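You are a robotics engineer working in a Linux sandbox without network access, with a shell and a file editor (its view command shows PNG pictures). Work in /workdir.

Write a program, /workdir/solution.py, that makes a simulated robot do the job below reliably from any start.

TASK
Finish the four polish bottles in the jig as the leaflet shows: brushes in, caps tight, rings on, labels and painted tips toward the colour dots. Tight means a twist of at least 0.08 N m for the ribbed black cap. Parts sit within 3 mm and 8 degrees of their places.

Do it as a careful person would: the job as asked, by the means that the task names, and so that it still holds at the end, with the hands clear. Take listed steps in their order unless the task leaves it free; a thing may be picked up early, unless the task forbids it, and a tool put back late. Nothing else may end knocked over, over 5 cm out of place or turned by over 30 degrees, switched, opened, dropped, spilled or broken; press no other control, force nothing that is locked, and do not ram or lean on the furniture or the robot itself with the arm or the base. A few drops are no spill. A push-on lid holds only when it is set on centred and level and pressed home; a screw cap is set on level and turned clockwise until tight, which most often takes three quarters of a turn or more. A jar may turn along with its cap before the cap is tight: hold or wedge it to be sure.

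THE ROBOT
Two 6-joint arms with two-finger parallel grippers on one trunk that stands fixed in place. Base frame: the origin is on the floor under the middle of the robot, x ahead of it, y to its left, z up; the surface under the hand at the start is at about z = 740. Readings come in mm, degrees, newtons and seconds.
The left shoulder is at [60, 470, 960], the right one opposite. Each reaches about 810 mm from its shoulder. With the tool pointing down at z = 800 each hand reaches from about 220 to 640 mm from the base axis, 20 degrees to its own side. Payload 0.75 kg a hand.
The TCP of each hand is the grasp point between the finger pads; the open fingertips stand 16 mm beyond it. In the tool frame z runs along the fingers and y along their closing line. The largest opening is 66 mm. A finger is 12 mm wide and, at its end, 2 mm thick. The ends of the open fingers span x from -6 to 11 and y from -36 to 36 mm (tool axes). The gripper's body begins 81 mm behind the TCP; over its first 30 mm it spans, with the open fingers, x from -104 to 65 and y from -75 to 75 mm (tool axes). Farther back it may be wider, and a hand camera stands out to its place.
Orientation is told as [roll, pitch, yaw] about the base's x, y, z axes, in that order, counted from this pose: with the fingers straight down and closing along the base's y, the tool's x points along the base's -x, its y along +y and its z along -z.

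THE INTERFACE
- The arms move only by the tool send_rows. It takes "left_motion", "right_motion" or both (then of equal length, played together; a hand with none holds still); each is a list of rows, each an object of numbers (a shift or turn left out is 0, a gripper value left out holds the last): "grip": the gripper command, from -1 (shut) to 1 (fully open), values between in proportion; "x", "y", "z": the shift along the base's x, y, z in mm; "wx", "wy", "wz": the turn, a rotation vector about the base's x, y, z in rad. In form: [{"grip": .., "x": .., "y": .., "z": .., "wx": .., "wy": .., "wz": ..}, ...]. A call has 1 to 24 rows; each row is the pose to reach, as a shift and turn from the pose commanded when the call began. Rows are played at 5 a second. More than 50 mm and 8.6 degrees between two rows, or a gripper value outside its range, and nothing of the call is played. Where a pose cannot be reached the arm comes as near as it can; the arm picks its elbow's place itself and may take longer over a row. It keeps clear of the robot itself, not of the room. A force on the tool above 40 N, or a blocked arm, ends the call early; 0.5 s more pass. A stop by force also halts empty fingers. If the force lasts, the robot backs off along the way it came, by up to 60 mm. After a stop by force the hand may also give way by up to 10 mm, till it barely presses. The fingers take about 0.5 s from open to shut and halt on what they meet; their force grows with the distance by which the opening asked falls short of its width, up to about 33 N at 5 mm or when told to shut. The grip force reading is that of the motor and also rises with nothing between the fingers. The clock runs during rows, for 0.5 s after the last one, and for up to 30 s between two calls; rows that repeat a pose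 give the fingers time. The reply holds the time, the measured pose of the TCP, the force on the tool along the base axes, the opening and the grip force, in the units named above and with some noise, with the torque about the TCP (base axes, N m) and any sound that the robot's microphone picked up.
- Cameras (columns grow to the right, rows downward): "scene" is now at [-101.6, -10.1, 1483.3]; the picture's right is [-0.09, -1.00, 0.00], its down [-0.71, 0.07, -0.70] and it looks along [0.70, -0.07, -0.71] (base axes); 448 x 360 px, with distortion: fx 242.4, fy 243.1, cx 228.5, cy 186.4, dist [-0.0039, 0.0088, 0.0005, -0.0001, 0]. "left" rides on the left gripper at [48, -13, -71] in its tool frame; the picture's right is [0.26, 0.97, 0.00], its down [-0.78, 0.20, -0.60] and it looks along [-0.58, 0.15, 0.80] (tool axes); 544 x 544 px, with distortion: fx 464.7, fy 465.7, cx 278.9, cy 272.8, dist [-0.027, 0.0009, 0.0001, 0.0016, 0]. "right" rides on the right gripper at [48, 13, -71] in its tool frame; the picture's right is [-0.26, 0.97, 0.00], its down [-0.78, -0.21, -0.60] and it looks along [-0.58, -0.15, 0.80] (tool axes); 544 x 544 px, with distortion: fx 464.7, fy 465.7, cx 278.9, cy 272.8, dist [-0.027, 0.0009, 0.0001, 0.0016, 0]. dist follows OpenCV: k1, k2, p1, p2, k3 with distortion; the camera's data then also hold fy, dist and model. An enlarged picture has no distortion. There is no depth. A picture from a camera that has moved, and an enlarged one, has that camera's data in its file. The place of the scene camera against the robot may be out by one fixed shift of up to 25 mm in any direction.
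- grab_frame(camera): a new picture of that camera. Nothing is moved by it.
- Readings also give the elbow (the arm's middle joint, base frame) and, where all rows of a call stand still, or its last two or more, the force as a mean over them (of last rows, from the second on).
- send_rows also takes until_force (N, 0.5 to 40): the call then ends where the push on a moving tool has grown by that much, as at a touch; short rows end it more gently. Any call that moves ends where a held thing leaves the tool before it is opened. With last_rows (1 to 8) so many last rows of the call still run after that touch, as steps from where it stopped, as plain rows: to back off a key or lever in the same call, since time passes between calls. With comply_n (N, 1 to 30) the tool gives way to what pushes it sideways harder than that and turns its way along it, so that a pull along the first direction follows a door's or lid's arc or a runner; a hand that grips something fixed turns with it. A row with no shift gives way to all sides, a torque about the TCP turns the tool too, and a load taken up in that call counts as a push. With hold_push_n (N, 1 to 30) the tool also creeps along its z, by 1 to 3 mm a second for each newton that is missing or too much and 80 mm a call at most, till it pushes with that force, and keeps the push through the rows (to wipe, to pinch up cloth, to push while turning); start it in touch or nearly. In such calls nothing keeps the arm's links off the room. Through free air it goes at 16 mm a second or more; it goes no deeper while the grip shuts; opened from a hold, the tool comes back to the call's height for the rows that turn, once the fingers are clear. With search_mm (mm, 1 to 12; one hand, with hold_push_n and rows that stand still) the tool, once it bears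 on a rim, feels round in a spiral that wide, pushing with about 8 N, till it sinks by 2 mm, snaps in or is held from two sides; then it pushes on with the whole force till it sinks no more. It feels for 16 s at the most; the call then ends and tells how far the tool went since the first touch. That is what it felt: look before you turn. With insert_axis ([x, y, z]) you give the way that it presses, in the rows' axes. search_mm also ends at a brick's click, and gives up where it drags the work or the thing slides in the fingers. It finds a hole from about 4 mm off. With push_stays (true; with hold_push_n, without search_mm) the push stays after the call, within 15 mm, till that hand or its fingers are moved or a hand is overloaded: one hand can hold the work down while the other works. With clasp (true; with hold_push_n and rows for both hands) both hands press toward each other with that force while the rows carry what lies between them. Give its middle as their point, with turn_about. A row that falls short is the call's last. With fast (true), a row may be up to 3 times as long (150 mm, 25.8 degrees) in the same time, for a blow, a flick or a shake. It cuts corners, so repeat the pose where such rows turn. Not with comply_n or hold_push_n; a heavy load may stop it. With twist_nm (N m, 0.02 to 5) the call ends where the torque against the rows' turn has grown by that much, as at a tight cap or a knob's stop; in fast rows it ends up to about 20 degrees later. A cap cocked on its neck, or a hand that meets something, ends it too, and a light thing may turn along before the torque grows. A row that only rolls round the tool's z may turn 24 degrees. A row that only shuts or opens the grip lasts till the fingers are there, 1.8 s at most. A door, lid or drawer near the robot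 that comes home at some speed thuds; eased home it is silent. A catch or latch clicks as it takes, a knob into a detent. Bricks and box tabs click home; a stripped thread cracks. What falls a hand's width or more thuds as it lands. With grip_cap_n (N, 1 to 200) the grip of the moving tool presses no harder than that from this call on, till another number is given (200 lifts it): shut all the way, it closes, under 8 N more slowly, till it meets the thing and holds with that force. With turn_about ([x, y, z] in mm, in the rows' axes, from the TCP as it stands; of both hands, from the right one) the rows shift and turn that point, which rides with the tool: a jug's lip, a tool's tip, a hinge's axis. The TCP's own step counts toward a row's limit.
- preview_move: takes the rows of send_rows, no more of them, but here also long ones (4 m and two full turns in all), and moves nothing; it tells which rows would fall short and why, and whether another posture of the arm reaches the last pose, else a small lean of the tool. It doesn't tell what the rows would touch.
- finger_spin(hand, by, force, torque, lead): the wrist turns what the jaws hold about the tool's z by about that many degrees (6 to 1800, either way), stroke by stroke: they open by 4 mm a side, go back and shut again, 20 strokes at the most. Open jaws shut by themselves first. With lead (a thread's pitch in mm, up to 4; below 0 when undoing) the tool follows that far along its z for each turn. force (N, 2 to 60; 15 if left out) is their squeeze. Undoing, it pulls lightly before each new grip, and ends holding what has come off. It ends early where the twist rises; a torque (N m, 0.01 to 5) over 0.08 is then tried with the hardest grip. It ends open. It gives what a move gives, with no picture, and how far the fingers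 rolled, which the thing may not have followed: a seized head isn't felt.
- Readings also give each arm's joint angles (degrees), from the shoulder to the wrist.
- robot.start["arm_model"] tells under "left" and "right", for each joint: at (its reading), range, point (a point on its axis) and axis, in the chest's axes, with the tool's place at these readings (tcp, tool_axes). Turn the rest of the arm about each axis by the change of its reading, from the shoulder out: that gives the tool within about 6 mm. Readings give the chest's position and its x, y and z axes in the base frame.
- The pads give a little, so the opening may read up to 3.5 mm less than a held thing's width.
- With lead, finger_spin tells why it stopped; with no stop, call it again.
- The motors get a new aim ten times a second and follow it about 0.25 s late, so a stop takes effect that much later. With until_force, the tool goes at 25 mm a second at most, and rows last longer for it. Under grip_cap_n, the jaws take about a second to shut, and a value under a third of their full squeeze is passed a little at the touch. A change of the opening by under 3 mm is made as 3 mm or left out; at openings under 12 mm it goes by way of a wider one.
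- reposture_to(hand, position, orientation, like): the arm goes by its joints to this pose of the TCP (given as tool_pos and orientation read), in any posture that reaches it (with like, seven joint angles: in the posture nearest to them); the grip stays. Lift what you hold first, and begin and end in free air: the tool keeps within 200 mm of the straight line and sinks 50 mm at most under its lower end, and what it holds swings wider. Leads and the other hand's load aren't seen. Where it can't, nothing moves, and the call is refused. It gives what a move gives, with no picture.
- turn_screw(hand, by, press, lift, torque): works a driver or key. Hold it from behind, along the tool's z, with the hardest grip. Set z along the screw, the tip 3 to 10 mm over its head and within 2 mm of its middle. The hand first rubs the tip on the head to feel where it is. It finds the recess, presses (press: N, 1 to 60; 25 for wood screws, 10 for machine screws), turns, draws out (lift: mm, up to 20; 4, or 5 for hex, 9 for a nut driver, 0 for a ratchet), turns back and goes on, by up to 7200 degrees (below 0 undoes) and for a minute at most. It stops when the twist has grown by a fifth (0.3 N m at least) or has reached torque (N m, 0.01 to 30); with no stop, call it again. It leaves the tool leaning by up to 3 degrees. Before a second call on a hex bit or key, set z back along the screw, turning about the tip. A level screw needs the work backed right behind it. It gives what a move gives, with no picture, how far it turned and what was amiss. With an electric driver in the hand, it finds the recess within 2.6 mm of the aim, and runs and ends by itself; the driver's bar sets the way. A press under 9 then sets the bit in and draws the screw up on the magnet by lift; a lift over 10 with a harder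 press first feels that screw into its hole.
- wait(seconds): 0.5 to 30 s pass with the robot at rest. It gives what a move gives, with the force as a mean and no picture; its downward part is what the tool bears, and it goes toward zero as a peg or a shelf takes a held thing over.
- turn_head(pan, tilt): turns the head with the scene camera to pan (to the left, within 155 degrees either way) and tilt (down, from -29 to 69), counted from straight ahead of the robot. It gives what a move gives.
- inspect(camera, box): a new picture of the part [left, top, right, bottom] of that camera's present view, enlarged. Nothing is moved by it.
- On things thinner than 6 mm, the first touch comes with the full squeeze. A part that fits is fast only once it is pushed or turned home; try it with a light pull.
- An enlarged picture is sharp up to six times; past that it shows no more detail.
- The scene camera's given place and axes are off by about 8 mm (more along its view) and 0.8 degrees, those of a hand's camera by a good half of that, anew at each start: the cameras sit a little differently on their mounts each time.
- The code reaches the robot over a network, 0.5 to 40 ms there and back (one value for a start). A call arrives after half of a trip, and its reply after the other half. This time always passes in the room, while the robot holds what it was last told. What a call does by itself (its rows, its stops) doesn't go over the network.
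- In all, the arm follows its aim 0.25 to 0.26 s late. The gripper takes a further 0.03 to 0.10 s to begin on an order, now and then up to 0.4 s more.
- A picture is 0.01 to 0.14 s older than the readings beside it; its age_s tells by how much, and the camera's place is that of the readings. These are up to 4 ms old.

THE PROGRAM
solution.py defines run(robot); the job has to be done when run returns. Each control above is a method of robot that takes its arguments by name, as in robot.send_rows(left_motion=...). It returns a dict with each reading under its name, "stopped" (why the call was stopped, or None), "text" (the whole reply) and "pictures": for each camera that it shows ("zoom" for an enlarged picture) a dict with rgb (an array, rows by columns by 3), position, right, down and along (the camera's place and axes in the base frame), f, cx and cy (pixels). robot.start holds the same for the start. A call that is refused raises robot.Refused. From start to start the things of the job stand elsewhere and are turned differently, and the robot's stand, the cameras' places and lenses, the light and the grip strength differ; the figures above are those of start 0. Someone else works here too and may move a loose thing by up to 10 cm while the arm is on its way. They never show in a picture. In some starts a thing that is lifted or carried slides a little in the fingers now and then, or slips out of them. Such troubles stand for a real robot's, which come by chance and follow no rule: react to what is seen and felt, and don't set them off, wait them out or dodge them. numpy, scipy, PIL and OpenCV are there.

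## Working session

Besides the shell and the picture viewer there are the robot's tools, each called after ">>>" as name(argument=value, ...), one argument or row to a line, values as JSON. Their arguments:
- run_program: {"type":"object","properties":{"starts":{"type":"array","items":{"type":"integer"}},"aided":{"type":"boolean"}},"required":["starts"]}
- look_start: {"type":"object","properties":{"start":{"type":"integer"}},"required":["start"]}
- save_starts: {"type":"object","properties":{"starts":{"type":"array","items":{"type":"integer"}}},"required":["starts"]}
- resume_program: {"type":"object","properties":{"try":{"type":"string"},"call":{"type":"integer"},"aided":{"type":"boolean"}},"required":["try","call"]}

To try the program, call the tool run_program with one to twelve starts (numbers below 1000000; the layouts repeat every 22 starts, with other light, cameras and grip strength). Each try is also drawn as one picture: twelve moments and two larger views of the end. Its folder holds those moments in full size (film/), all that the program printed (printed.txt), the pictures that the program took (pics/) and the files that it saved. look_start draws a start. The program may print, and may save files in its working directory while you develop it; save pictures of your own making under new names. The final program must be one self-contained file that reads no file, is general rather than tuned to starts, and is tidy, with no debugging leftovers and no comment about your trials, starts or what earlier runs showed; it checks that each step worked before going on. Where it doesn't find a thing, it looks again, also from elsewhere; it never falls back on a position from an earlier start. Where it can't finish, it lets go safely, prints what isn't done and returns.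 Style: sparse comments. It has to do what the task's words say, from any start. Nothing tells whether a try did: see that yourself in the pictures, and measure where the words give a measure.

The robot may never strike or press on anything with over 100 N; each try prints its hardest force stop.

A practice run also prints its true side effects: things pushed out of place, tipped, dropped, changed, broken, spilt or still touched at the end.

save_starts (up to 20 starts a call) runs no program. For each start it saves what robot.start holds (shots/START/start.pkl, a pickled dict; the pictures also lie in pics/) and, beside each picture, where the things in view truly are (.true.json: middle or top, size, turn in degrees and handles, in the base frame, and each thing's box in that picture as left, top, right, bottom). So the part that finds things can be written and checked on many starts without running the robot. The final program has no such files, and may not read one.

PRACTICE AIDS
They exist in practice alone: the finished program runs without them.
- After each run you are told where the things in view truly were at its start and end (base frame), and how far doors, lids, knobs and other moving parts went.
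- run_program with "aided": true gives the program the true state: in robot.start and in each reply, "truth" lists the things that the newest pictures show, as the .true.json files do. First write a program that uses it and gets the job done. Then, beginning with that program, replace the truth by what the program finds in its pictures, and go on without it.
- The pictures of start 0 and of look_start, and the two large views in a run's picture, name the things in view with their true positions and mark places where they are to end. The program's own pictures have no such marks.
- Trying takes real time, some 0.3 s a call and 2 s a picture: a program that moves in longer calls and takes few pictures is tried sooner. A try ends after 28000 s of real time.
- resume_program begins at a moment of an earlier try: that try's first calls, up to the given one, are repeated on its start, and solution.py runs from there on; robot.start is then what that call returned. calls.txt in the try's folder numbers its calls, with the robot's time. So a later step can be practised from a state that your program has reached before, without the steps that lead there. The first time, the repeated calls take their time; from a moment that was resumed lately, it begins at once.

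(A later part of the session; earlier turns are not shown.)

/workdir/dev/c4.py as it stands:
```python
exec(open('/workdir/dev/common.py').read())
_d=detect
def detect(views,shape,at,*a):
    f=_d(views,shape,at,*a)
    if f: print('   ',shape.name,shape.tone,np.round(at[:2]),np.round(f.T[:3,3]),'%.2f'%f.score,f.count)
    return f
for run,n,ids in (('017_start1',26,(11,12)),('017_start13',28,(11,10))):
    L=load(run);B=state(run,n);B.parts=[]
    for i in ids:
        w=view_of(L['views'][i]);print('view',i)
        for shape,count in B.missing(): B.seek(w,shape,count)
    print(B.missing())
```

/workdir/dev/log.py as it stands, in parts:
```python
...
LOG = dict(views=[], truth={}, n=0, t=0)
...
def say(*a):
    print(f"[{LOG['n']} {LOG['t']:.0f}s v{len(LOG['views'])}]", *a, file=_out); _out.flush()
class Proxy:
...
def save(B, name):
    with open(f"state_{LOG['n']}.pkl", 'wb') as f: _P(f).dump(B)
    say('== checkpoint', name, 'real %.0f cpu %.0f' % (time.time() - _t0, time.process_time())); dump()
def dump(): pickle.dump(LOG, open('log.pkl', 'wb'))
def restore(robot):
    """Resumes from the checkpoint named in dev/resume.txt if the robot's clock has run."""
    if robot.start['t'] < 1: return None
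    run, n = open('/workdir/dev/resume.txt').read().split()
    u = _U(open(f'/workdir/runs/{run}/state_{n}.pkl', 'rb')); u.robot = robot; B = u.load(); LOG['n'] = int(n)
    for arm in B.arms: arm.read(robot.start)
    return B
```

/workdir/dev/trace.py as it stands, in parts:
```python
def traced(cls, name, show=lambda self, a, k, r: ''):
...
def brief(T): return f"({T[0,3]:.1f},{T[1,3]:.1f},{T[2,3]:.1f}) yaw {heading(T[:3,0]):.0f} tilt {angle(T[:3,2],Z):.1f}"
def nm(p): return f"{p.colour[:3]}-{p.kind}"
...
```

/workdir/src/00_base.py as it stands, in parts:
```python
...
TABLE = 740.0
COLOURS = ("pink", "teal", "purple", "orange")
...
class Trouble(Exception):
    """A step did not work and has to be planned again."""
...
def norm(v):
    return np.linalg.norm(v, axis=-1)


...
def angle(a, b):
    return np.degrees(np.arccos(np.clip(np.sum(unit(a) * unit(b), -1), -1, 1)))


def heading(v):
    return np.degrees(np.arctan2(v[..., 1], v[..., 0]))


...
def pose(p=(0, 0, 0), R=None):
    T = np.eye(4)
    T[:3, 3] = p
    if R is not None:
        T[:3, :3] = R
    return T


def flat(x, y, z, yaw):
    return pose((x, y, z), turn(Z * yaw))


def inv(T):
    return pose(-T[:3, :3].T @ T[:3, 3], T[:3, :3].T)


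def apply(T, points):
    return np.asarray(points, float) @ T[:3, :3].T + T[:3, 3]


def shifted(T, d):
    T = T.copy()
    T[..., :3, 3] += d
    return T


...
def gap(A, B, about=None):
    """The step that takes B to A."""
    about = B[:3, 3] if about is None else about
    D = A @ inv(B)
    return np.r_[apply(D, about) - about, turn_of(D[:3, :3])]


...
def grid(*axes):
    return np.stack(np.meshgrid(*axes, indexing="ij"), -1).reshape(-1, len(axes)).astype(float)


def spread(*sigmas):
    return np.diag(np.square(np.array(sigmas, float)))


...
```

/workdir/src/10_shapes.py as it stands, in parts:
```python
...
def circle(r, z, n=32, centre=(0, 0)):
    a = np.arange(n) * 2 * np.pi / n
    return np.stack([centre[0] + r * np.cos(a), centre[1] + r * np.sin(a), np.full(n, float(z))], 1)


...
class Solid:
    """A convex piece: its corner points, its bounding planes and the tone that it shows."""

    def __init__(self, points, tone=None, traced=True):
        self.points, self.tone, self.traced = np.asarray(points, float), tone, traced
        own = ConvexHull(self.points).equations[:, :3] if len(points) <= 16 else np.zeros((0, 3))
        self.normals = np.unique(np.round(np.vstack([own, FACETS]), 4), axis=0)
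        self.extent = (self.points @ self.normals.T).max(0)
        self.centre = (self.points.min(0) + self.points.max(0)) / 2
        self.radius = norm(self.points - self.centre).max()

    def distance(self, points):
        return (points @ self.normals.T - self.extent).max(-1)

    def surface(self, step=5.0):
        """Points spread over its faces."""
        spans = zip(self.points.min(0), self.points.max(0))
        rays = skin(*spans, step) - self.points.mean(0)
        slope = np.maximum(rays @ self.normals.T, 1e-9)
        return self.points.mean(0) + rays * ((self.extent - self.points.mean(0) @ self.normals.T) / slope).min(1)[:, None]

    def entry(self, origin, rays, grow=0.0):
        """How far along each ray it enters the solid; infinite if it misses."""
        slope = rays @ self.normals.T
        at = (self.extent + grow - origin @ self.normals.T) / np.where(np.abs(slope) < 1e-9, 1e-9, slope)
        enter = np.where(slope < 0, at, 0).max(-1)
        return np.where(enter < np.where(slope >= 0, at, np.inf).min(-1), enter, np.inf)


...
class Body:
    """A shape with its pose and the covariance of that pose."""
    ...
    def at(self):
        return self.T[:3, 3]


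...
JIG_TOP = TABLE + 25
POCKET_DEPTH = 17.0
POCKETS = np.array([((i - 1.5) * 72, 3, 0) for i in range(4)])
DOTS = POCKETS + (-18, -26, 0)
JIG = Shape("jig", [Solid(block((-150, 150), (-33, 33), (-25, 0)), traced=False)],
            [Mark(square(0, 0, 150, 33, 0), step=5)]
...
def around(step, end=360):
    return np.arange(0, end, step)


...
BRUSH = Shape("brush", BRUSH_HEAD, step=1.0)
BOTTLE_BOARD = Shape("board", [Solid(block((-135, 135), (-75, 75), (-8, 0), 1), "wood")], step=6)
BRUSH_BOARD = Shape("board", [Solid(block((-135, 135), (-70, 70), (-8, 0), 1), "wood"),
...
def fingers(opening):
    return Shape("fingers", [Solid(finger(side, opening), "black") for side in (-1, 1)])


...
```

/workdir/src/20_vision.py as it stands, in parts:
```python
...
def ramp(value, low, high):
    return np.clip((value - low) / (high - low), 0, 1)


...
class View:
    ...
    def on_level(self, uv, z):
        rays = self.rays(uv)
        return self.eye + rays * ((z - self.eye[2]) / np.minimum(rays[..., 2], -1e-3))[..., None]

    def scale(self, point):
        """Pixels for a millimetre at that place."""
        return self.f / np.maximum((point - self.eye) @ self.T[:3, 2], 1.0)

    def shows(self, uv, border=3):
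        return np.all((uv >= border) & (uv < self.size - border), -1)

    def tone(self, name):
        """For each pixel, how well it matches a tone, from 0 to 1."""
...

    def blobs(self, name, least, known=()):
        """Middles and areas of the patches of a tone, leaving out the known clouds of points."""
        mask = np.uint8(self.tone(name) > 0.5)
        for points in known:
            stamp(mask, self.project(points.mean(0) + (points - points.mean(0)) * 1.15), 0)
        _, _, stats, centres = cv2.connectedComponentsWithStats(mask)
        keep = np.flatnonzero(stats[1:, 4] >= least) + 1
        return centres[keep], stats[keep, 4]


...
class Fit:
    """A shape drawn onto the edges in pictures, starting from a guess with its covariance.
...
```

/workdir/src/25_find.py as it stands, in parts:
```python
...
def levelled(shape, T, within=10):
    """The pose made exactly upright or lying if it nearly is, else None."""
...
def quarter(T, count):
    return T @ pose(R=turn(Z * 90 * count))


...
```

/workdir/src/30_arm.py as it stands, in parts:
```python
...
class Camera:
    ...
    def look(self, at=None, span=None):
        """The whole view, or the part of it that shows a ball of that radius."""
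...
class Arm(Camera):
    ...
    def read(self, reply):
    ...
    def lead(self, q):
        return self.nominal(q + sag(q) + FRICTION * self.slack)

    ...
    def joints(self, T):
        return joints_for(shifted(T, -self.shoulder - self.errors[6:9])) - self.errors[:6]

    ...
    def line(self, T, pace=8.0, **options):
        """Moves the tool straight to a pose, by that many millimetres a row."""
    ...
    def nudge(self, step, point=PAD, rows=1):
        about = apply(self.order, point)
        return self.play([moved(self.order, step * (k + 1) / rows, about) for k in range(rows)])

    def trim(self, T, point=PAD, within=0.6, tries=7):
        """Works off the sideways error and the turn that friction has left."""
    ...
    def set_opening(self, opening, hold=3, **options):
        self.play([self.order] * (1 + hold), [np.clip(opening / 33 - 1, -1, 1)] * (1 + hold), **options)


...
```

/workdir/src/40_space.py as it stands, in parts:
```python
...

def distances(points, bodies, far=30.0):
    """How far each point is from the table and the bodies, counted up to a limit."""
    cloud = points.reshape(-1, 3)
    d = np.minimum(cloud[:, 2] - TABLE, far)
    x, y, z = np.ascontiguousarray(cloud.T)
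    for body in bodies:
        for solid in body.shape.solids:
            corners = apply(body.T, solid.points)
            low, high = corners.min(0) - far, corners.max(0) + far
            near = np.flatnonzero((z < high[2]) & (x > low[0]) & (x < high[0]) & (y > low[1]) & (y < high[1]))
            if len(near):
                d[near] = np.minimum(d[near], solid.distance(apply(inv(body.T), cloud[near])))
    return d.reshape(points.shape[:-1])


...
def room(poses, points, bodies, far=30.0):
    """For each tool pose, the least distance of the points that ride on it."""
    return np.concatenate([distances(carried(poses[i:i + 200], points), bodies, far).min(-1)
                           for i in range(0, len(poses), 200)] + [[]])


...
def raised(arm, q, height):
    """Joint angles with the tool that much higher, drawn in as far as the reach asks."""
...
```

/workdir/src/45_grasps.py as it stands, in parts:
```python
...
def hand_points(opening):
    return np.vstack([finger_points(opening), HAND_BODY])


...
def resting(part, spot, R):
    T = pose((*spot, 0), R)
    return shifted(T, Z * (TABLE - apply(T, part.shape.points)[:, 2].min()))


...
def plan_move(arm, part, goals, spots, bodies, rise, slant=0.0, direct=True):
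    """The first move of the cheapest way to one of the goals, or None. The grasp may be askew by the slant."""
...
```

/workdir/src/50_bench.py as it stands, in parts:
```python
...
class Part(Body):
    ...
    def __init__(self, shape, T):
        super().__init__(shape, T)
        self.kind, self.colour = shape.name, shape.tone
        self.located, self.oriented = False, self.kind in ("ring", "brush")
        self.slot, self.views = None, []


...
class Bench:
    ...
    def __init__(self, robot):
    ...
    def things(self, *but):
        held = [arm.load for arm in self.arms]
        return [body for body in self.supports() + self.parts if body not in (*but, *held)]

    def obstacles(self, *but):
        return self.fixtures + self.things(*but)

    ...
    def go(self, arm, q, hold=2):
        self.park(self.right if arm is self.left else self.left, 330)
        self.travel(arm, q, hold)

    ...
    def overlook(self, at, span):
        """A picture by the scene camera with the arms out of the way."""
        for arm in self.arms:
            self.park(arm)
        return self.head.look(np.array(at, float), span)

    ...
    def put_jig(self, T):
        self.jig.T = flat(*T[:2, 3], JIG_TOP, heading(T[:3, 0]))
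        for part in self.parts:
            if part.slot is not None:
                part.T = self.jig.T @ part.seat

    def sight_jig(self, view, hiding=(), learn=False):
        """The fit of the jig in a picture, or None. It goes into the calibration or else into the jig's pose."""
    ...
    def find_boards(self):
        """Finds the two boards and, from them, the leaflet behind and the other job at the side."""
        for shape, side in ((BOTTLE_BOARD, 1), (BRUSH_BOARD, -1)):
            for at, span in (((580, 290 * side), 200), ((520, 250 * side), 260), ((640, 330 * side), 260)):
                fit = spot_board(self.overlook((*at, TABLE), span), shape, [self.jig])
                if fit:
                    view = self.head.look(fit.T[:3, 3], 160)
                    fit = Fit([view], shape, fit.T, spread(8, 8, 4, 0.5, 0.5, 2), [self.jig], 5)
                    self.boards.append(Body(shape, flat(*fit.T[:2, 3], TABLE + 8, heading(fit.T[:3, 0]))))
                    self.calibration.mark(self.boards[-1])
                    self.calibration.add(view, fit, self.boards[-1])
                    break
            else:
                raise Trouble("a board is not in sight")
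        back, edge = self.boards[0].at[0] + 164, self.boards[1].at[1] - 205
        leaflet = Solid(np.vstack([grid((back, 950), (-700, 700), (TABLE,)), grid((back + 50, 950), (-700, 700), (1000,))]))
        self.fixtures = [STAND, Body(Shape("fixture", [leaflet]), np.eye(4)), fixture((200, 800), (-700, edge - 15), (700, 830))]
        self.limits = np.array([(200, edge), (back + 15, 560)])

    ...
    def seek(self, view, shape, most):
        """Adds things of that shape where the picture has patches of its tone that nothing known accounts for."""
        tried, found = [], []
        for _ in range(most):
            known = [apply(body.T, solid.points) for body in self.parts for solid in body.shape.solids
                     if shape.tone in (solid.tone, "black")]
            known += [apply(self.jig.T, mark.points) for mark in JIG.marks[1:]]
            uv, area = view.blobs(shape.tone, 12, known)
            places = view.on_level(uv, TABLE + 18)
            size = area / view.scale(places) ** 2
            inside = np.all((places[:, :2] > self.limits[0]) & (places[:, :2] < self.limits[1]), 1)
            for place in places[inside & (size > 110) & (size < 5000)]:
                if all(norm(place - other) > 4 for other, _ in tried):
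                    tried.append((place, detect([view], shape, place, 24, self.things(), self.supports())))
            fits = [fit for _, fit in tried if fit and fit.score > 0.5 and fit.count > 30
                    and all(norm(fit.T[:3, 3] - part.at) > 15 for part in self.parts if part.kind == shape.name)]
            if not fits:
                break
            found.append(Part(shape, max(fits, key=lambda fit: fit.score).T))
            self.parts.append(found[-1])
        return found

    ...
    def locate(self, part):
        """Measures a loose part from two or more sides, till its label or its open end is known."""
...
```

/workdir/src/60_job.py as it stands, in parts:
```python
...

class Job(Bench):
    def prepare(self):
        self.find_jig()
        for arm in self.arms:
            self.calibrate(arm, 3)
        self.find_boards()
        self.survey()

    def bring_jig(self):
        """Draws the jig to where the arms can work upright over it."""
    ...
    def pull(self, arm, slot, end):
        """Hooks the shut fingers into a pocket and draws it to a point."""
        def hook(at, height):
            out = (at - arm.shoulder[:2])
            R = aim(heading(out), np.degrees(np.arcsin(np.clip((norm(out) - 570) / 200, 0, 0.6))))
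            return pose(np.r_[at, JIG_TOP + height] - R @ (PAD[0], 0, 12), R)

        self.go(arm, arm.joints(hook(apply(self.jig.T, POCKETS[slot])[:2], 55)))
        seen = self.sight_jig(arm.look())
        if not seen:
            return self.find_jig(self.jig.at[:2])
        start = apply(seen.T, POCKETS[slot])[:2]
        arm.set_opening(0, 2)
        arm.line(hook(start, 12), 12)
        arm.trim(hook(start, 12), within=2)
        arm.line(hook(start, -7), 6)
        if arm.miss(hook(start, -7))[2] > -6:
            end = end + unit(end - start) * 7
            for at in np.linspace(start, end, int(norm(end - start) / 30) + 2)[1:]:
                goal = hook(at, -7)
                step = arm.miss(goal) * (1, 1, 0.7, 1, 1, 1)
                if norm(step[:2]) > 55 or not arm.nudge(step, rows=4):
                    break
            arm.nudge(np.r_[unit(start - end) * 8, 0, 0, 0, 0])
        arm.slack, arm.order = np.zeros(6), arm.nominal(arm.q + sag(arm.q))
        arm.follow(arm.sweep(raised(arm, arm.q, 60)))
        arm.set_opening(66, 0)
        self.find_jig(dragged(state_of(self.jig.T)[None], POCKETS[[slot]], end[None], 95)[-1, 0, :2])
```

View /workdir/m1.png

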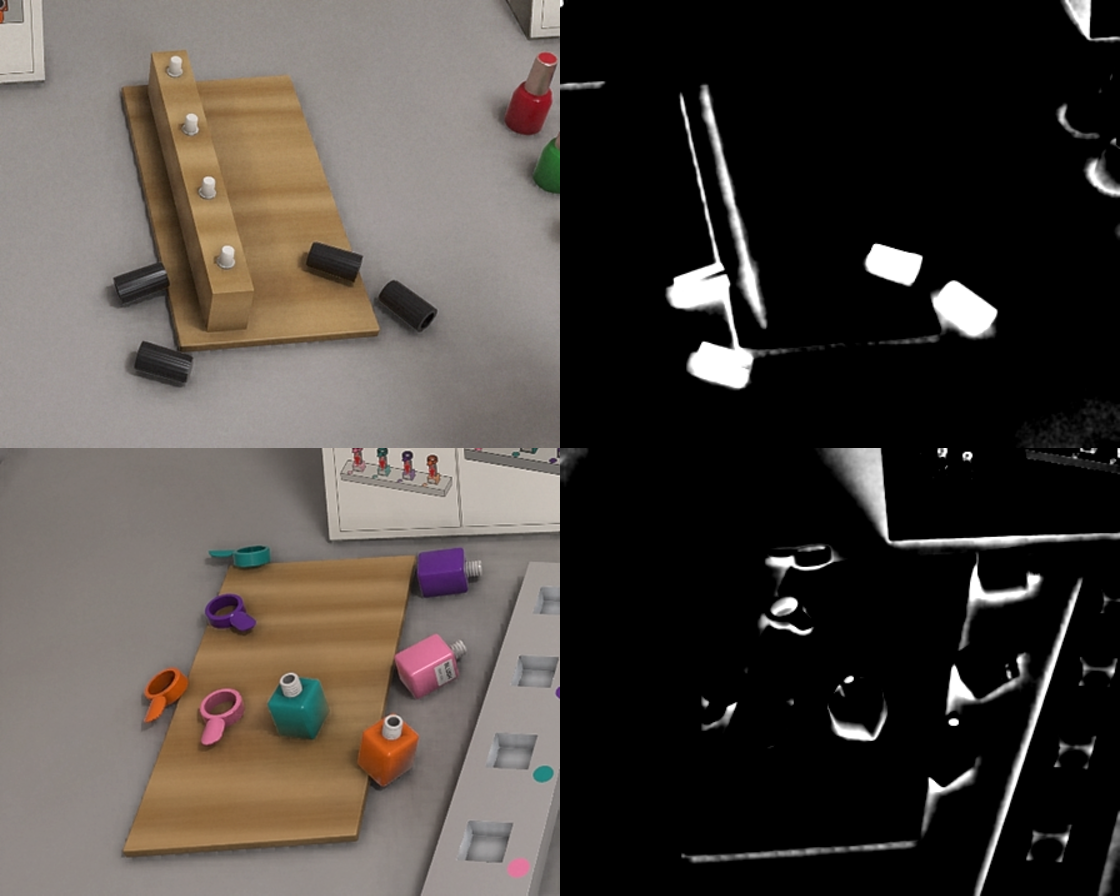

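```bash
cd /workdir; python3 - <<'E'
s=open('src/20_vision.py').read()
s=s.replace('''    def blobs(self, name, least, known=()):
        """Middles and areas of the patches of a tone, leaving out the known clouds of points."""
        mask = np.uint8(self.tone(name) > 0.5)
''','''    def blobs(self, name, least, known=(), thick=1):
        """Middles and areas of the patches of a tone, leaving out thin lines and the known clouds of points."""
        mask = np.uint8(self.tone(name) > 0.5)
''').replace('''        _, _, stats, centres = cv2.connectedComponentsWithStats(mask)
''','''        if thick > 1:
            mask = cv2.morphologyEx(mask, cv2.MORPH_CLOSE, np.ones((thick // 2, thick // 2)))
            mask = cv2.morphologyEx(mask, cv2.MORPH_OPEN, cv2.getStructuringElement(cv2.MORPH_ELLIPSE, (thick, thick)))
        _, _, stats, centres = cv2.connectedComponentsWithStats(mask)
''')
open('src/20_vision.py','w').write(s)
s=open('src/50_bench.py').read()
s=s.replace('''            uv, area = view.blobs(shape.tone, 12, known)''','''            uv, area = view.blobs(shape.tone, 12, known, thick)''')
s=s.replace('''        tried, found = [], []
''','''        tried, found = [], []
        thick = int(10 * view.scale(view.on_level(view.size / 2, TABLE))) if shape.name == "cap" else 1
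''')
s=s.replace("fit.score > 0.5 and fit.count > 30","fit.score > 0.5 and fit.count > 25")
s=s.replace("grid((back + 50, 950), (-700, 700), (1000,))","grid((back + 130, 950), (-700, 700), (1000,))")
open('src/50_bench.py','w').write(s)
s=open('src/10_shapes.py').read()
s=s.replace('''    def __init__(self, points, tone=None, traced=True):''','''    def __init__(self, points, tone=None, traced=True, rooted=False):''')
s=s.replace('''        self.extent = (self''','''        self.normals = self.normals[(self.normals[:, 2] > -0.1) | (not rooted)]
        self.extent = (self''')
s=s.replace('''    """A convex piece: its corner points, its bounding planes and the tone that it shows."""''','''    """A convex piece: its corner points, its bounding planes and its tone. A rooted one has no underside."""''')
s=s.replace("(-25, 0)), traced=False)","(-25, 0)), traced=False, rooted=True)").replace('(-8, 0), 1), "wood")','(-8, 0), 1), "wood", rooted=True)')
open('src/10_shapes.py','w').write(s)

s=open('src/60_job.py').read()
s=s.replace("seen = self.sight_jig(arm.look())\n        if not seen:","if not self.sight_jig(arm.look()):").replace("apply(seen.T, POCKETS[slot])","apply(self.jig.T, POCKETS[slot])")
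s+='''
    # ---- taking a part

    def spots(self, arm, part):
        """Free places on the table where the arm can change its grasp."""
        places = grid(range(270, 421, 25), np.arange(190, 431, 25) * arm.side, [TABLE + 4])
        places = places[np.abs(norm((places - arm.shoulder)[:, :2]) - 375) < 45]
        around_them = places[:, None] + circle(30, 8, 8) + Z * 60
        free = distances(around_them - Z * 60, self.obstacles(part), 70, floor=False).min(1)
        first = free.argmax()
        second = np.argmax(free - 30 * ramp(norm(places - places[first]), 90, 30))
        return places[[first, second], :2]

    def goals(self, kind, slot, base=None):
        """The poses in which a part counts as placed."""
        if kind == "bottle":
            return (self.jig.T @ pose(POCKETS[slot] + Z * (24 - POCKET_DEPTH)))[None]
        base = self.placed("bottle", slot).T if base is None else base
        spins = [0] if kind == "ring" else around(15)
        return np.array([flat(*base[:2, 3], base[2, 3] + SEATS[kind], heading(self.jig.T[:3, 0]) + spin) for spin in spins])

    def placed(self, kind, slot):
        return next((part for part in self.parts if (part.kind, part.slot) == (kind, slot)), None)

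    def plan(self, part, slot):
        goals = self.goals(part.kind, slot)
        if not part.oriented:
            goals = np.array([quarter(goals[0], k) for k in range(4)])
        for slant in (0, 10, 20):
            moves = [plan_move(arm, part, goals, self.spots(arm, part), self.obstacles(part), LIFTS[part.kind], slant, part.oriented)
                     for arm in self.arms if norm(part.at - arm.shoulder) < 800]
            if any(moves):
                return min(filter(None, moves), key=lambda move: move.cost)
        raise Trouble(f"no way to grasp the {part.kind}")

    def pick(self, part, move):
        arm = move.arm
        stand_off = part.T @ move.reach @ pose(Z * -45)
        wide = room(stand_off[None], hand_points(66), self.obstacles())[0] > 12
        if abs(arm.opening - (66 if wide else move.opening)) > 3:
            arm.set_opening(66 if wide else move.opening, 1)
        self.go(arm, arm.joints(stand_off))
        view = arm.look(part.at, part.shape.radius + 25)
        level = levelled(part.shape, part.T, 2) is not None
        cov = spread(5, 5, 2.5, *[0.7 if level else 4] * 2, 5)
        fit = max((Fit([view] + part.views, part.shape, part.T, cov, self.things(part), reach) for reach in (2.5, 6)),
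                  key=lambda fit: fit.score)
        if not fit.count or fit.scores[0] < 0.5:
            part.located = False
            raise Trouble(f"the {part.kind} has moved")
        part.T = fit.T
        tool = part.T @ move.reach
        if abs(arm.opening - move.opening) > 3:
            arm.set_opening(move.opening, 1)
        arm.line(tool @ pose(Z * -22), 12)
        arm.trim(tool @ pose(Z * -22), within=1.5, tries=3)
        part.located, part.views = False, []
        if not arm.line(tool, 6, free=False):
            raise Trouble("the hand met something")
        for _ in range(2):
            miss = arm.miss(tool)
            if abs(miss[2]) > 1.5 or norm(miss[:2]) > 2.5:
                arm.nudge(np.r_[np.clip(miss[:3], -5, 5) * 0.8, 0, 0, 0])
        before = arm.tool()
        arm.set_opening(0, 3)
        if abs(arm.opening - move.width + 1) > 3.5:
            raise Trouble(f"the fingers missed the {part.kind}")
        arm.load, arm.held = part, inv(move.grasp)
        arm.held[[0, 2], 3] += apply(inv(before), part.at)[[0, 2]] - inv(move.reach)[[0, 2], 3]
        self.lift(arm, LIFTS[part.kind])

    def lift(self, arm, height):
        up = arm.tool(raised(arm, arm.q, height))
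        if not arm.line(up, 8):
            raise Trouble(f"the {arm.name} arm was stopped: {arm.stopped}")

    def sight_load(self, view):
        """Measures how the part sits in the fingers."""
        arm = view.camera
        part, tool = arm.load, arm.tool()
        axes = block_diag(tool[:3, :3], tool[:3, :3])
        cov = axes @ spread(3, 0.5, 3, 1.5, 6, 1.5) @ axes.T
        fit = max((Fit([view], part.shape, tool @ arm.held, cov, (), reach) for reach in (2, 5)), key=lambda fit: fit.score)
        if fit.score < 0.5:
            return None
        arm.held = inv(tool) @ fit.T
        return fit

    # ---- putting it down

    def lower(self, arm, T, point, beyond=2.0, stall=7.0):
        """Goes down till a little beyond a pose or till it bears on something; tells how far it fell short."""
        lag = 0.0
        while lag < stall:
            miss = arm.miss(T, point)
            if miss[2] > beyond:
                break
            step = np.clip(-miss[2] / 2, 2.5, 8)
            if not arm.nudge(np.r_[miss[:2] * 0.5, -step, miss[3:] * 0.3], point, int(step / 3) + 1):
                break
            lag = max(lag + step - (arm.miss(T, point)[2] - miss[2]), 0)
        short = -arm.miss(T, point)[2]
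        arm.nudge(np.r_[0, 0, min(lag, stall), 0, 0, 0])
        return short

    def let_go(self, arm, width):
        part = arm.load
        part.T, arm.load = arm.tool() @ arm.held, None
        arm.set_opening(min(width + 12, 66), 2)
        arm.order = arm.lead(arm.q)
        self.lift(arm, 45)

    def set_down(self, part, move):
        arm = move.arm
        self.go(arm, arm.joints(shifted(move.target @ inv(arm.held), Z * 25)))
        self.sight_load(arm.look())
        tool = move.target @ inv(arm.held)
        arm.line(shifted(tool, Z * 7))
        self.lower(arm, tool, arm.held[:3, 3], 4, 5)
        self.let_go(arm, move.width)
        part.T = resting(part, part.at[:2], move.target[:3, :3])
        part.located = part.oriented

    def insert(self, part, move, slot):
        arm, kind = move.arm, part.kind
        above = Z * (STROKES[kind] + 3)
        self.go(arm, arm.joints(shifted(move.target @ inv(arm.held), above + Z * 22)))
        arm.line(shifted(move.target @ inv(arm.held), above + Z * 3), hold=2)
        view = arm.look()
        self.sight_load(view)
        hiding = [Body(part.shape, arm.tool() @ arm.held)]
        seen = self.sight_jig(view, hiding)
        if not seen:
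            raise Trouble("the jig has moved")
        goals = self.goals(kind, slot)
        goal = shifted(goals[np.argmax(goals[:, :3, 0] @ hiding[0].T[:3, 0])], Z * (seen.T[2, 3] - JIG_TOP))
        tool, point = goal @ inv(arm.held), apply(arm.held, Z * ENDS[kind])
        arm.line(shifted(tool, above))
        arm.trim(shifted(tool, above), point)
        return tool, point
'''
s=s.replace("class Job(Bench):",'''SEATS = {"brush": 11.4, "cap": 32.0, "ring": 17.0}
STROKES = {"bottle": POCKET_DEPTH, "brush": 39.0, "cap": 24.0, "ring": 38.0}
ENDS = {"bottle": -24.0, "brush": -26.0, "cap": -18.0, "ring": -5.0}
LIFTS = {"bottle": 25.0, "brush": 52.0, "cap": 25.0, "ring": 25.0}


class Job(Bench):''')
s=s.replace('''        around_them = places[:, None] + circle(30, 8, 8) + Z * 60
        free = distances(around_them - Z * 60, self.obstacles(part), 70, floor=False).min(1)''','''        free = distances(places, self.obstacles(part), 95, -np.inf)''')
open('src/60_job.py','w').write(s)
s=open('src/40_space.py').read()
s=s.replace("def distances(points, bodies, far=30.0):","def distances(points, bodies, far=30.0, floor=TABLE):").replace("cloud[:, 2] - TABLE, far)","cloud[:, 2] - floor, far)")
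open('src/40_space.py','w').write(s)
E
cat >> dev/trace.py <<'E'
traced(Job, 'plan', lambda s, a, k, r: f'{nm(a[0])} {r.arm.name} final {r.final} cost {r.cost:.1f} w {r.width} open {r.opening:.0f} tilt {angle((a[0].T@r.reach)[:3,2],-Z):.0f}/{angle((r.target@r.grasp)[:3,2],-Z):.0f} camup {(a[0].T@r.reach)[2,0]:.1f}/{(r.target@r.grasp)[2,0]:.1f} to {brief(r.target)}')
traced(Job, 'pick', lambda s, a, k, r: f'{nm(a[0])} {brief(a[0].T)} opening {a[1].arm.opening} held {gap(a[1].arm.held,inv(a[1].grasp))[:3]}')
_sl = Job.sight_load
def sl(self, view):
    h = view.camera.held; r = _sl(self, view); say('sight_load', f'{r.score:.2f} n{r.count} {gap(view.camera.held, h)} sd {np.sqrt(np.diag(r.cov))}' if r else 'FAILED'); return r
Job.sight_load = sl
traced(Job, 'lower', lambda s, a, k, r: f'short {r:.1f} miss {a[0].miss(a[1],a[2])} F {a[0].reply[a[0].name+"_contact_force"]}')
def truth(name):
    return [(t['centre'], t['yaw'], t['tilt']) for t in LOG.get('last', []) if name in t['name']]
E
cat > dev/t1.py <<'E'
def run(robot):
    robot=Proxy(robot);B=restore(robot)
    try:
        if not B:
            B=Job(robot);B.prepare();B.bring_jig();save(B,'near')
        for slot in range(4):
            part=next(p for p in B.parts if (p.kind,p.colour)==('bottle',COLOURS[slot]))
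            for k in range(4):
                if not part.located: B.locate(part)
                move=B.plan(part,slot);B.pick(part,move)
                if move.final: break
                B.set_down(part,move)
            tool,point=B.insert(part,move,slot);save(B,'gate')
            B.lower(move.arm,tool,point);B.let_go(move.arm,move.width)
            part.slot=slot;part.seat=inv(B.jig.T)@B.goals('bottle',slot)[0];B.put_jig(B.jig.T)
            B.overlook(B.jig.at,150);say(truth('capping'),truth(COLOURS[slot]+' bottle'))
        save(B,'bottles')
    except Exception: traceback.print_exc()
    dump()
E
python3 dev/c4.py | grep -v "0\.[23]"; python3 build.py log trace t1
```

```text
view 11
    bottle pink [660. 259.] [619. 282. 765.] 0.68 99
    bottle pink [620. 282.] [612. 279. 772.] 0.81 134
    bottle teal [484. 281.] [478. 279. 772.] 0.84 135
    bottle purple [681. 254.] [673. 250. 772.] 0.77 133
    bottle orange [550. 281.] [545. 279. 772.] 0.94 134
    ring pink [546. 354.] [556. 356. 753.] 0.89 96
    ring teal [685. 381.] [690. 388. 753.] 0.81 104
    ring purple [478. 354.] [489. 356. 753.] 0.93 100
    ring orange [611. 354.] [622. 356. 753.] 0.81 94
view 12
    cap black [ 497. -292.] [ 500. -293.  758.] 0.90 74
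    cap black [ 488. -151.] [ 495. -151.  750.] 0.53 105
    cap black [ 450. -329.] [ 456. -333.  756.] 0.66 107
    cap black [ 420. -154.] [ 429. -157.  750.] 0.85 73
[]
view 11
    bottle pink [584. 210.] [589. 204. 754.] 0.74 118
    bottle teal [549. 293.] [544. 290. 771.] 0.82 134
    bottle purple [682. 209.] [688. 204. 753.] 0.86 118
    bottle orange [504. 225.] [504. 220. 767.] 0.79 135
    ring pink [549. 349.] [560. 351. 753.] 0.89 99
    ring teal [717. 372.] [725. 371. 751.] 0.89 81
    ring purple [652. 368.] [660. 375. 753.] 0.89 91
    ring orange [575. 394.] [587. 399. 750.] 0.73 86
    cap black [556. 225.] [555. 225. 750.] 0.49 39
view 10
    cap black [ 521. -244.] [ 524. -243.  758.] 0.64 99
    cap black [470. -77.] [479. -79. 750.] 0.88 88
[(<__main__.Shape object at 0x7f3a9c405a90>, 2)]
1924 lines
```

>>> run_program(
  starts=[1,13],
  aided=true,
)

```text
start 1: the program ran to its end; ended at 538 s after 306 calls; force stops 0; side effects: none; picture: runs/018_start1/film.png
truly, at the start (base frame, mm): capping jig middle [538.0, 131.0, 752.0], turned 13.0 degrees; square pink bottle middle [609.0, 272.0, 772.0], turned -90.0 degrees; pink swatch ring middle [542.0, 348.0, 753.0], turned -90.0 degrees; square teal bottle middle [477.0, 272.0, 772.0], turned -90.0 degrees; bottle brush middle [543.0, -209.0, 778.0], turned -90.0 degrees; teal swatch ring middle [686.0, 369.0, 753.0], turned 0.0 degrees; square purple bottle middle [669.0, 243.0, 772.0], turned -24.0 degrees; bottle brush middle [609.0, -209.0, 778.0], turned -90.0 degrees; purple swatch ring middle [476.0, 348.0, 753.0], turned -90.0 degrees; square orange bottle middle [543.0, 272.0, 772.0], turned -90.0 degrees; bottle brush middle [675.0, -209.0,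 778.0], turned -90.0 degrees; orange swatch ring middle [608.0, 348.0, 753.0], turned -90.0 degrees; ribbed black cap middle [496.0, -156.0, 754.0], turned 46.0 degrees; ribbed black cap middle [427.0, -161.0, 750.0], turned 153.0 degrees; ribbed black cap middle [459.0, -339.0, 750.0], turned -56.0 degrees; ribbed black cap middle [498.0, -295.0, 758.0], turned 150.0 degrees
truly, at the end (base frame, mm): capping jig middle [369.0, -41.0, 752.0], turned 52.0 degrees; square pink bottle middle [299.0, -123.0, 773.0], turned 52.0 degrees; bottle brush middle [477.0, -209.0, 778.0], turned -90.0 degrees; pink swatch ring middle [542.0, 348.0, 753.0], turned -90.0 degrees; square teal bottle middle [345.0, -67.0, 773.0], turned 52.0 degrees; teal swatch ring middle [686.0, 369.0, 753.0], turned 0.0 degrees; square purple bottle middle [388.0, -10.0, 773.0], turned 52.0 degrees; purple swatch ring middle [476.0, 348.0, 753.0], turned -90.0 degrees; square orange bottle middle [433.0, 46.0, 773.0], turned 53.0 degrees; orange swatch ring middle [608.0, 348.0, 753.0], turned -90.0 degrees; ribbed black cap middle [496.0, -156.0, 754.0], turned 46.0 degrees; ribbed black cap middle [427.0, -161.0, 750.0], turned 153.0 degrees; ribbed black cap middle [459.0, -339.0, 750.0], turned -56.0 degrees; ribbed black cap middle [498.0, -295.0, 758.0], turned 150.0 degrees; black powder jar middle [446.0, -490.0, 761.0], turned -90.0 degrees; purple powder jar middle [446.0, -555.0, 761.0], turned -90.0 degrees

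start 13: the program ran to its end; ended at 396 s after 243 calls; force stops 0; side effects: none; picture: runs/018_start13/film.png
truly, at the start (base frame, mm): capping jig middle [524.0, 127.0, 752.0], turned -9.0 degrees; square pink bottle middle [584.0, 202.0, 754.0], turned 125.0 degrees; pink swatch ring middle [542.0, 348.0, 753.0], turned -90.0 degrees; square teal bottle middle [538.0, 288.0, 772.0], turned 167.0 degrees; bottle brush middle [543.0, -209.0, 778.0], turned -90.0 degrees; teal swatch ring middle [717.0, 377.0, 751.0], turned 170.0 degrees; square purple bottle middle [682.0, 202.0, 754.0], turned -84.0 degrees; bottle brush middle [609.0, -209.0, 778.0], turned -90.0 degrees; purple swatch ring middle [645.0, 363.0, 753.0], turned -40.0 degrees; square orange bottle middle [499.0, 219.0, 768.0], turned 140.0 degrees; bottle brush middle [675.0, -209.0, 778.0], turned -90.0 degrees; orange swatch ring middle [569.0, 396.0, 750.0], turned -89.0 degrees; ribbed black cap middle [477.0, -79.0, 750.0], turned 69.0 degrees; ribbed black cap middle [523.0, -243.0, 758.0], turned 173.0 degrees; ribbed black cap middle [509.0, -295.0, 758.0], turned 45.0 degrees; ribbed black cap middle [675.0, -281.0, 766.0], turned -90.0 degrees
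truly, at the end (base frame, mm): capping jig middle [230.0, -64.0, 752.0], turned 81.0 degrees; square pink bottle middle [343.0, 264.0, 764.0], turned -36.0 degrees; pink swatch ring middle [542.0, 348.0, 753.0], turned -90.0 degrees; square teal bottle middle [538.0, 288.0, 772.0], turned 167.0 degrees; teal swatch ring middle [717.0, 377.0, 751.0], turned 170.0 degrees; square purple bottle middle [682.0, 202.0, 754.0], turned -84.0 degrees; purple swatch ring middle [645.0, 363.0, 753.0], turned -40.0 degrees; square orange bottle middle [499.0, 219.0, 768.0], turned 141.0 degrees; orange swatch ring middle [569.0, 396.0, 750.0], turned -89.0 degrees; ribbed black cap middle [477.0, -79.0, 750.0], turned 69.0 degrees; ribbed black cap middle [523.0, -243.0, 758.0], turned 173.0 degrees; ribbed black cap middle [509.0, -295.0, 758.0], turned 45.0 degrees; ribbed black cap middle [675.0, -281.0, 766.0], turned -90.0 degrees; black powder jar middle [446.0, -490.0, 761.0], turned -90.0 degrees; bottle board middle [576.0, 310.0, 744.0], turned -90.0 degrees; purple powder jar middle [446.0, -555.0, 761.0], turned -90.0 degrees
Traceback (most recent call last):
  File "solution.py", line 1918, in run
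    tool,point=B.insert(part,move,slot);save(B,'gate')
               ~~~~~~~~^^^^^^^^^^^^^^^^
  File "solution.py", line 1803, in insert
    self.sight_load(view)
    ~~~~~~~~~~~~~~~^^^^^^
  File "solution.py", line 1899, in sl
    h = view.camera.held; r = _sl(self, view); say('sight_load', f'{r.score:.2f} n{r.count} {gap(view.camera.held, h)} sd {np.sqrt(np.diag(r.cov))}' if r else 'FAILED'); return r
                              ~~~^^^^^^^^^^^^
  File "solution.py", line 1756, in sight_load
    fit = max((Fit([view], part.shape, tool @ arm.held, cov, (), reach) for reach in (2, 5)), key=lambda fit: fit.score)
  File "solution.py", line 1756, in <genexpr>
    fit = max((Fit([view], part.shape, tool @ arm.held, cov, (), reach) for reach in (2, 5)), key=lambda fit: fit.score)
                           ^^^^^^^^^^
AttributeError: 'NoneType' object has no attribute 'shape'
```

```bash
cd /workdir; ./lg
```

```text
## 018_start1
[4 6s v2] find_jig (541.6,134.8,765.0) yaw 13 tilt 0.0 remote 339
[27 60s v12] find_boards (577.9,312.5,748.0) yaw -0 tilt 0.0 | (577.3,-250.5,748.0) yaw -0 tilt 0.0
[29 60s v14] survey missing []
[47 94s v17] find_jig (401.3,32.5,765.0) yaw 25 tilt 0.0 remote 104
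[47 94s v17] pull left slot 0 to [315.37 -4.74]
[63 118s v20] find_jig (378.0,-49.8,765.0) yaw 46 tilt 0.0 remote 46
[63 118s v20] pull right slot 0 to [ 302.45 -131.14]
[80 142s v23] find_jig (375.5,-48.1,765.0) yaw 47 tilt 0.0 remote 40
[80 142s v23] pull right slot 2 to [374.92 -6.82]
[93 164s v26] find_jig (372.3,-46.2,765.0) yaw 48 tilt 0.0 remote 34
[93 164s v26] pull right slot 2 to [371.82 -4.68]
[111 189s v29] find_jig (369.9,-44.5,765.0) yaw 49 tilt 0.0 remote 28
[111 189s v29] pull right slot 2 to [368.1 -2.36]
[124 210s v32] find_jig (366.8,-42.9,765.0) yaw 51 tilt 0.0 remote 22
[124 210s v32] pull right slot 2 to [365.14 -0.26]
[137 231s v35] find_jig (364.3,-41.6,765.0) yaw 52 tilt 0.0 remote 17
[137 231s v35] pull right slot 2 to [361.38 1.81]
[151 261s v41] == checkpoint near real 103 cpu 19
[162 294s v45] locate pin-bottle (603.9,271.1,771.5) yaw -90 tilt 0.1 views 4 oriented True
[162 294s v45] plan pin-bottle left final False cost 5.0 w 28.0 open 44 tilt 0/0 camup 0.0/0.0 to (295.0,190.0,764.0) yaw -144 tilt 0.0
[169 306s v46] pick pin-bottle (604.3,271.1,771.8) yaw -90 tilt 0.0 opening 26.8 held [0.65 0. 0.76]
[171 310s v47] sight_load 0.75 n112 [-0.14 0.22 1.42 -0.01 0.61 -0.13] sd [0.08 0.06 0.16 0.13 0.15 0.31]
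[178 316s v47] lower short -0.6 miss [ 0.58 0.98 0.6 0.06 -0.14 0.4 ] F [-4.3, 4.3, 11.1]
[180 319s v47] plan pin-bottle left final True cost 3.0 w 28.0 open 44 tilt 18/18 camup 0.3/0.3 to (293.6,-124.2,772.0) yaw 52 tilt 0.0
[188 330s v48] pick pin-bottle (294.4,189.1,764.1) yaw -144 tilt 0.3 opening 26.8 held [0.12 0. 0.52]
[192 340s v49] sight_load 0.86 n99 [-0.22 0.18 -0.15 -0.18 -0.27 -0.16] sd [0.06 0.06 0.16 0.19 0.17 0.26]
[200 346s v49] == checkpoint gate real 170 cpu 23
[203 349s v49] lower short 9.0 miss [ 0.36 -0.57 -8.55 -0.04 0.09 0.18] F [-0.4, 4.6, -0.2]
[208 361s v50] [([369.0, -41.0, 752.0], 52.0, 0)] [([299.0, -123.0, 773.0], 52.0, 0)]
[213 370s v52] locate tea-bottle (472.7,271.6,771.2) yaw -91 tilt 0.3 views 2 oriented True
[213 370s v52] plan tea-bottle left final True cost 1.2 w 28.0 open 44 tilt 18/18 camup 0.3/0.3 to (338.4,-68.7,772.0) yaw 52 tilt 0.0
[220 381s v53] pick tea-bottle (472.1,271.7,771.1) yaw -90 tilt 0.2 opening 26.8 held [0.49 0. 0.18]
[224 393s v54] sight_load 0.80 n117 [-1. 0.3 -0.42 -0.13 -1.2 -0.36] sd [0.06 0.06 0.16 0.2 0.18 0.26]
[229 397s v54] == checkpoint gate real 210 cpu 25
[231 399s v54] lower short 17.2 miss [ 0.41 0.44 -17.07 0.01 0.23 -0.08] F [1.8, -4.0, -3.1]
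[236 411s v55] [([369.0, -41.0, 752.0], 52.0, 0)] [([345.0, -67.0, 773.0], 52.0, 0)]
[244 430s v58] locate pur-bottle (664.7,242.3,769.9) yaw -24 tilt 0.4 views 3 oriented True
[244 430s v58] plan pur-bottle left final True cost 4.9 w 12.4 open 28 tilt 27/27 camup 0.4/0.5 to (382.8,-12.2,772.0) yaw 52 tilt 0.0
[256 456s v59] pick pur-bottle (663.9,241.8,769.8) yaw -24 tilt 0.3 opening 11.2 held [-0.84 0. 0.58]
[261 471s v60] sight_load 0.89 n75 [ 1. 0.16 -0.08 -0.64 -0.07 1.34] sd [0.08 0.07 0.2 0.22 0.22 0.27]
[263 473s v60] == checkpoint gate real 263 cpu 29
[270 479s v60] lower short 1.3 miss [-0.75 0.58 -1.35 0. 0.19 -0.26] F [4.6, -13.7, 2.6]
[275 491s v61] [([369.0, -41.0, 752.0], 52.0, 0)] [([388.0, -10.0, 773.0], 52.0, 0)]
[280 500s v63] locate ora-bottle (538.3,270.9,772.1) yaw -90 tilt 0.3 views 2 oriented True
[280 500s v63] plan ora-bottle left final True cost 0.9 w 28.0 open 44 tilt 0/0 camup 0.0/0.0 to (427.7,44.5,772.0) yaw 52 tilt 0.0
[288 514s v64] pick ora-bottle (538.6,270.9,770.4) yaw -90 tilt 0.3 opening 27.2 held [-0.82 0. -0.65]
[292 522s v65] sight_load 0.75 n125 [-0.41 0.11 -0.7 -0.21 -0.04 -0.09] sd [0.05 0.07 0.14 0.15 0.14 0.28]
[300 529s v65] == checkpoint gate real 306 cpu 31
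[302 530s v65] lower short 14.0 miss [ -0.1 -0.97 -14.06 -0.15 -0.21 -0.1 ] F [-1.4, 1.1, -0.7]
[306 538s v66] [([369.0, -41.0, 752.0], 52.0, 0)] [([433.0, 46.0, 773.0], 53.0, 0)]
[306 538s v66] == checkpoint bottles real 312 cpu 31
## 018_start13
[4 6s v2] find_jig (518.3,122.9,765.0) yaw -9 tilt 0.0 remote 295
[28 62s v12] find_boards (587.7,315.7,748.0) yaw -180 tilt 0.0 | (572.9,-240.9,748.0) yaw 180 tilt 0.0
[36 62s v20] survey missing [('cap', 'black', 2)]
[53 94s v23] find_jig (396.8,59.1,765.0) yaw -0 tilt 0.0 remote 112
[53 94s v23] pull left slot 1 to [352.63 55.33]
[70 121s v26] find_jig (383.3,-35.0,765.0) yaw 33 tilt 0.0 remote 66
[70 121s v26] pull right slot 0 to [288.84 -97.55]
[86 146s v29] find_jig (340.9,-8.1,765.0) yaw 52 tilt 0.0 remote 43
[86 146s v29] pull left slot 3 to [398.49 69.02]
[101 168s v32] find_jig (292.4,2.9,765.0) yaw 72 tilt 0.0 remote 45
[101 168s v32] pull left slot 3 to [322.85 100.84]
[114 189s v35] find_jig (298.6,-5.0,765.0) yaw 75 tilt 0.0 remote 14
[114 189s v35] pull right slot 0 to [ 277.28 -120.05]
[127 208s v38] find_jig (282.8,-0.3,765.0) yaw 82 tilt 0.0 remote 12
[127 208s v38] pull left slot 3 to [294.49 107.89]
[140 228s v41] find_jig (232.9,-64.6,765.0) yaw 81 tilt 0.0 remote 145
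[140 228s v41] pull left slot 3 to [269.1 122.04]
[143 239s v42] sight_jig left 0.65 n317 res [-0.08 -0.29 -0.18 -0.09 -0. 0.06]
[156 266s v47] == checkpoint near real 106 cpu 17
[162 285s v49] locate pin-bottle (586.2,202.9,754.9) yaw 107 tilt 90.3 views 2 oriented True
[162 285s v49] plan pin-bottle left final False cost 11.2 w 28.0 open 44 tilt 9/9 camup -0.2/-0.2 to (295.0,190.0,754.0) yaw -54 tilt 90.0
[169 298s v50] pick pin-bottle (586.6,203.2,754.4) yaw 124 tilt 90.7 opening 27.3 held [-0.01 -0. -0.21]
[171 302s v51] sight_load 0.88 n102 [ 0.56 0.01 0.21 -0.72 0.1 0.14] sd [0.06 0.05 0.08 0.3 0.29 0.16]
[178 308s v51] lower short 0.1 miss [-2.24 2.37 -0.15 0.53 0.22 -0.1 ] F [-2.1, 0.6, 4.3]
[180 312s v51] plan pin-bottle left final False cost 7.7 w 28.0 open 44 tilt 36/54 camup 0.6/-0.8 to (295.0,190.0,764.0) yaw -144 tilt 0.0
[188 324s v52] pick pin-bottle (296.6,187.0,754.9) yaw 140 tilt 90.6 opening 27.3 held [-0.63 -0. 0.22]
[190 329s v53] sight_load 0.68 n123 [ 0.26 -0.11 -0.14 -0.01 -0.28 0.16] sd [0.13 0.14 0.09 0.39 0.41 0.52]
[197 335s v53] lower short 0.1 miss [-0.27 1.76 -0.08 0.57 -0.34 0.19] F [-1.1, 1.7, 6.0]
[199 339s v53] plan pin-bottle left final False cost 4.9 w 28.0 open 44 tilt 0/0 camup 0.0/0.0 to (345.0,265.0,764.0) yaw -36 tilt 0.0
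[207 353s v54] pick pin-bottle (295.2,188.1,764.8) yaw -144 tilt 0.1 opening 27.0 held [ 1.18 0. -1.01]
[210 359s v55] sight_load 0.83 n112 [-0.24 -0.02 0.65 0.38 0.4 -0.08] sd [0.04 0.08 0.14 0.14 0.13 0.29]
[216 364s v55] lower short 2.1 miss [-0.19 -0.14 -2.16 -0.01 0.15 -0. ] F [-4.7, 5.0, 14.2]
[218 368s v55] plan pin-bottle left final False cost 4.7 w 28.0 open 44 tilt 0/0 camup 0.0/0.0 to (345.0,265.0,764.0) yaw -36 tilt 0.0
[229 382s v56] pick pin-bottle (345.0,264.9,764.6) yaw -36 tilt 0.2 opening 27.3 held [1.09 0. 0.21]
[231 384s v57] sight_load 0.78 n113 [-0.24 -0.01 0.44 0.25 0.41 -0.7 ] sd [0.08 0.04 0.14 0.14 0.14 0.28]
[238 390s v57] lower short -0.3 miss [ 0.03 0.87 0.21 0.12 0.44 -0.07] F [-1.6, 1.6, 5.4]
```

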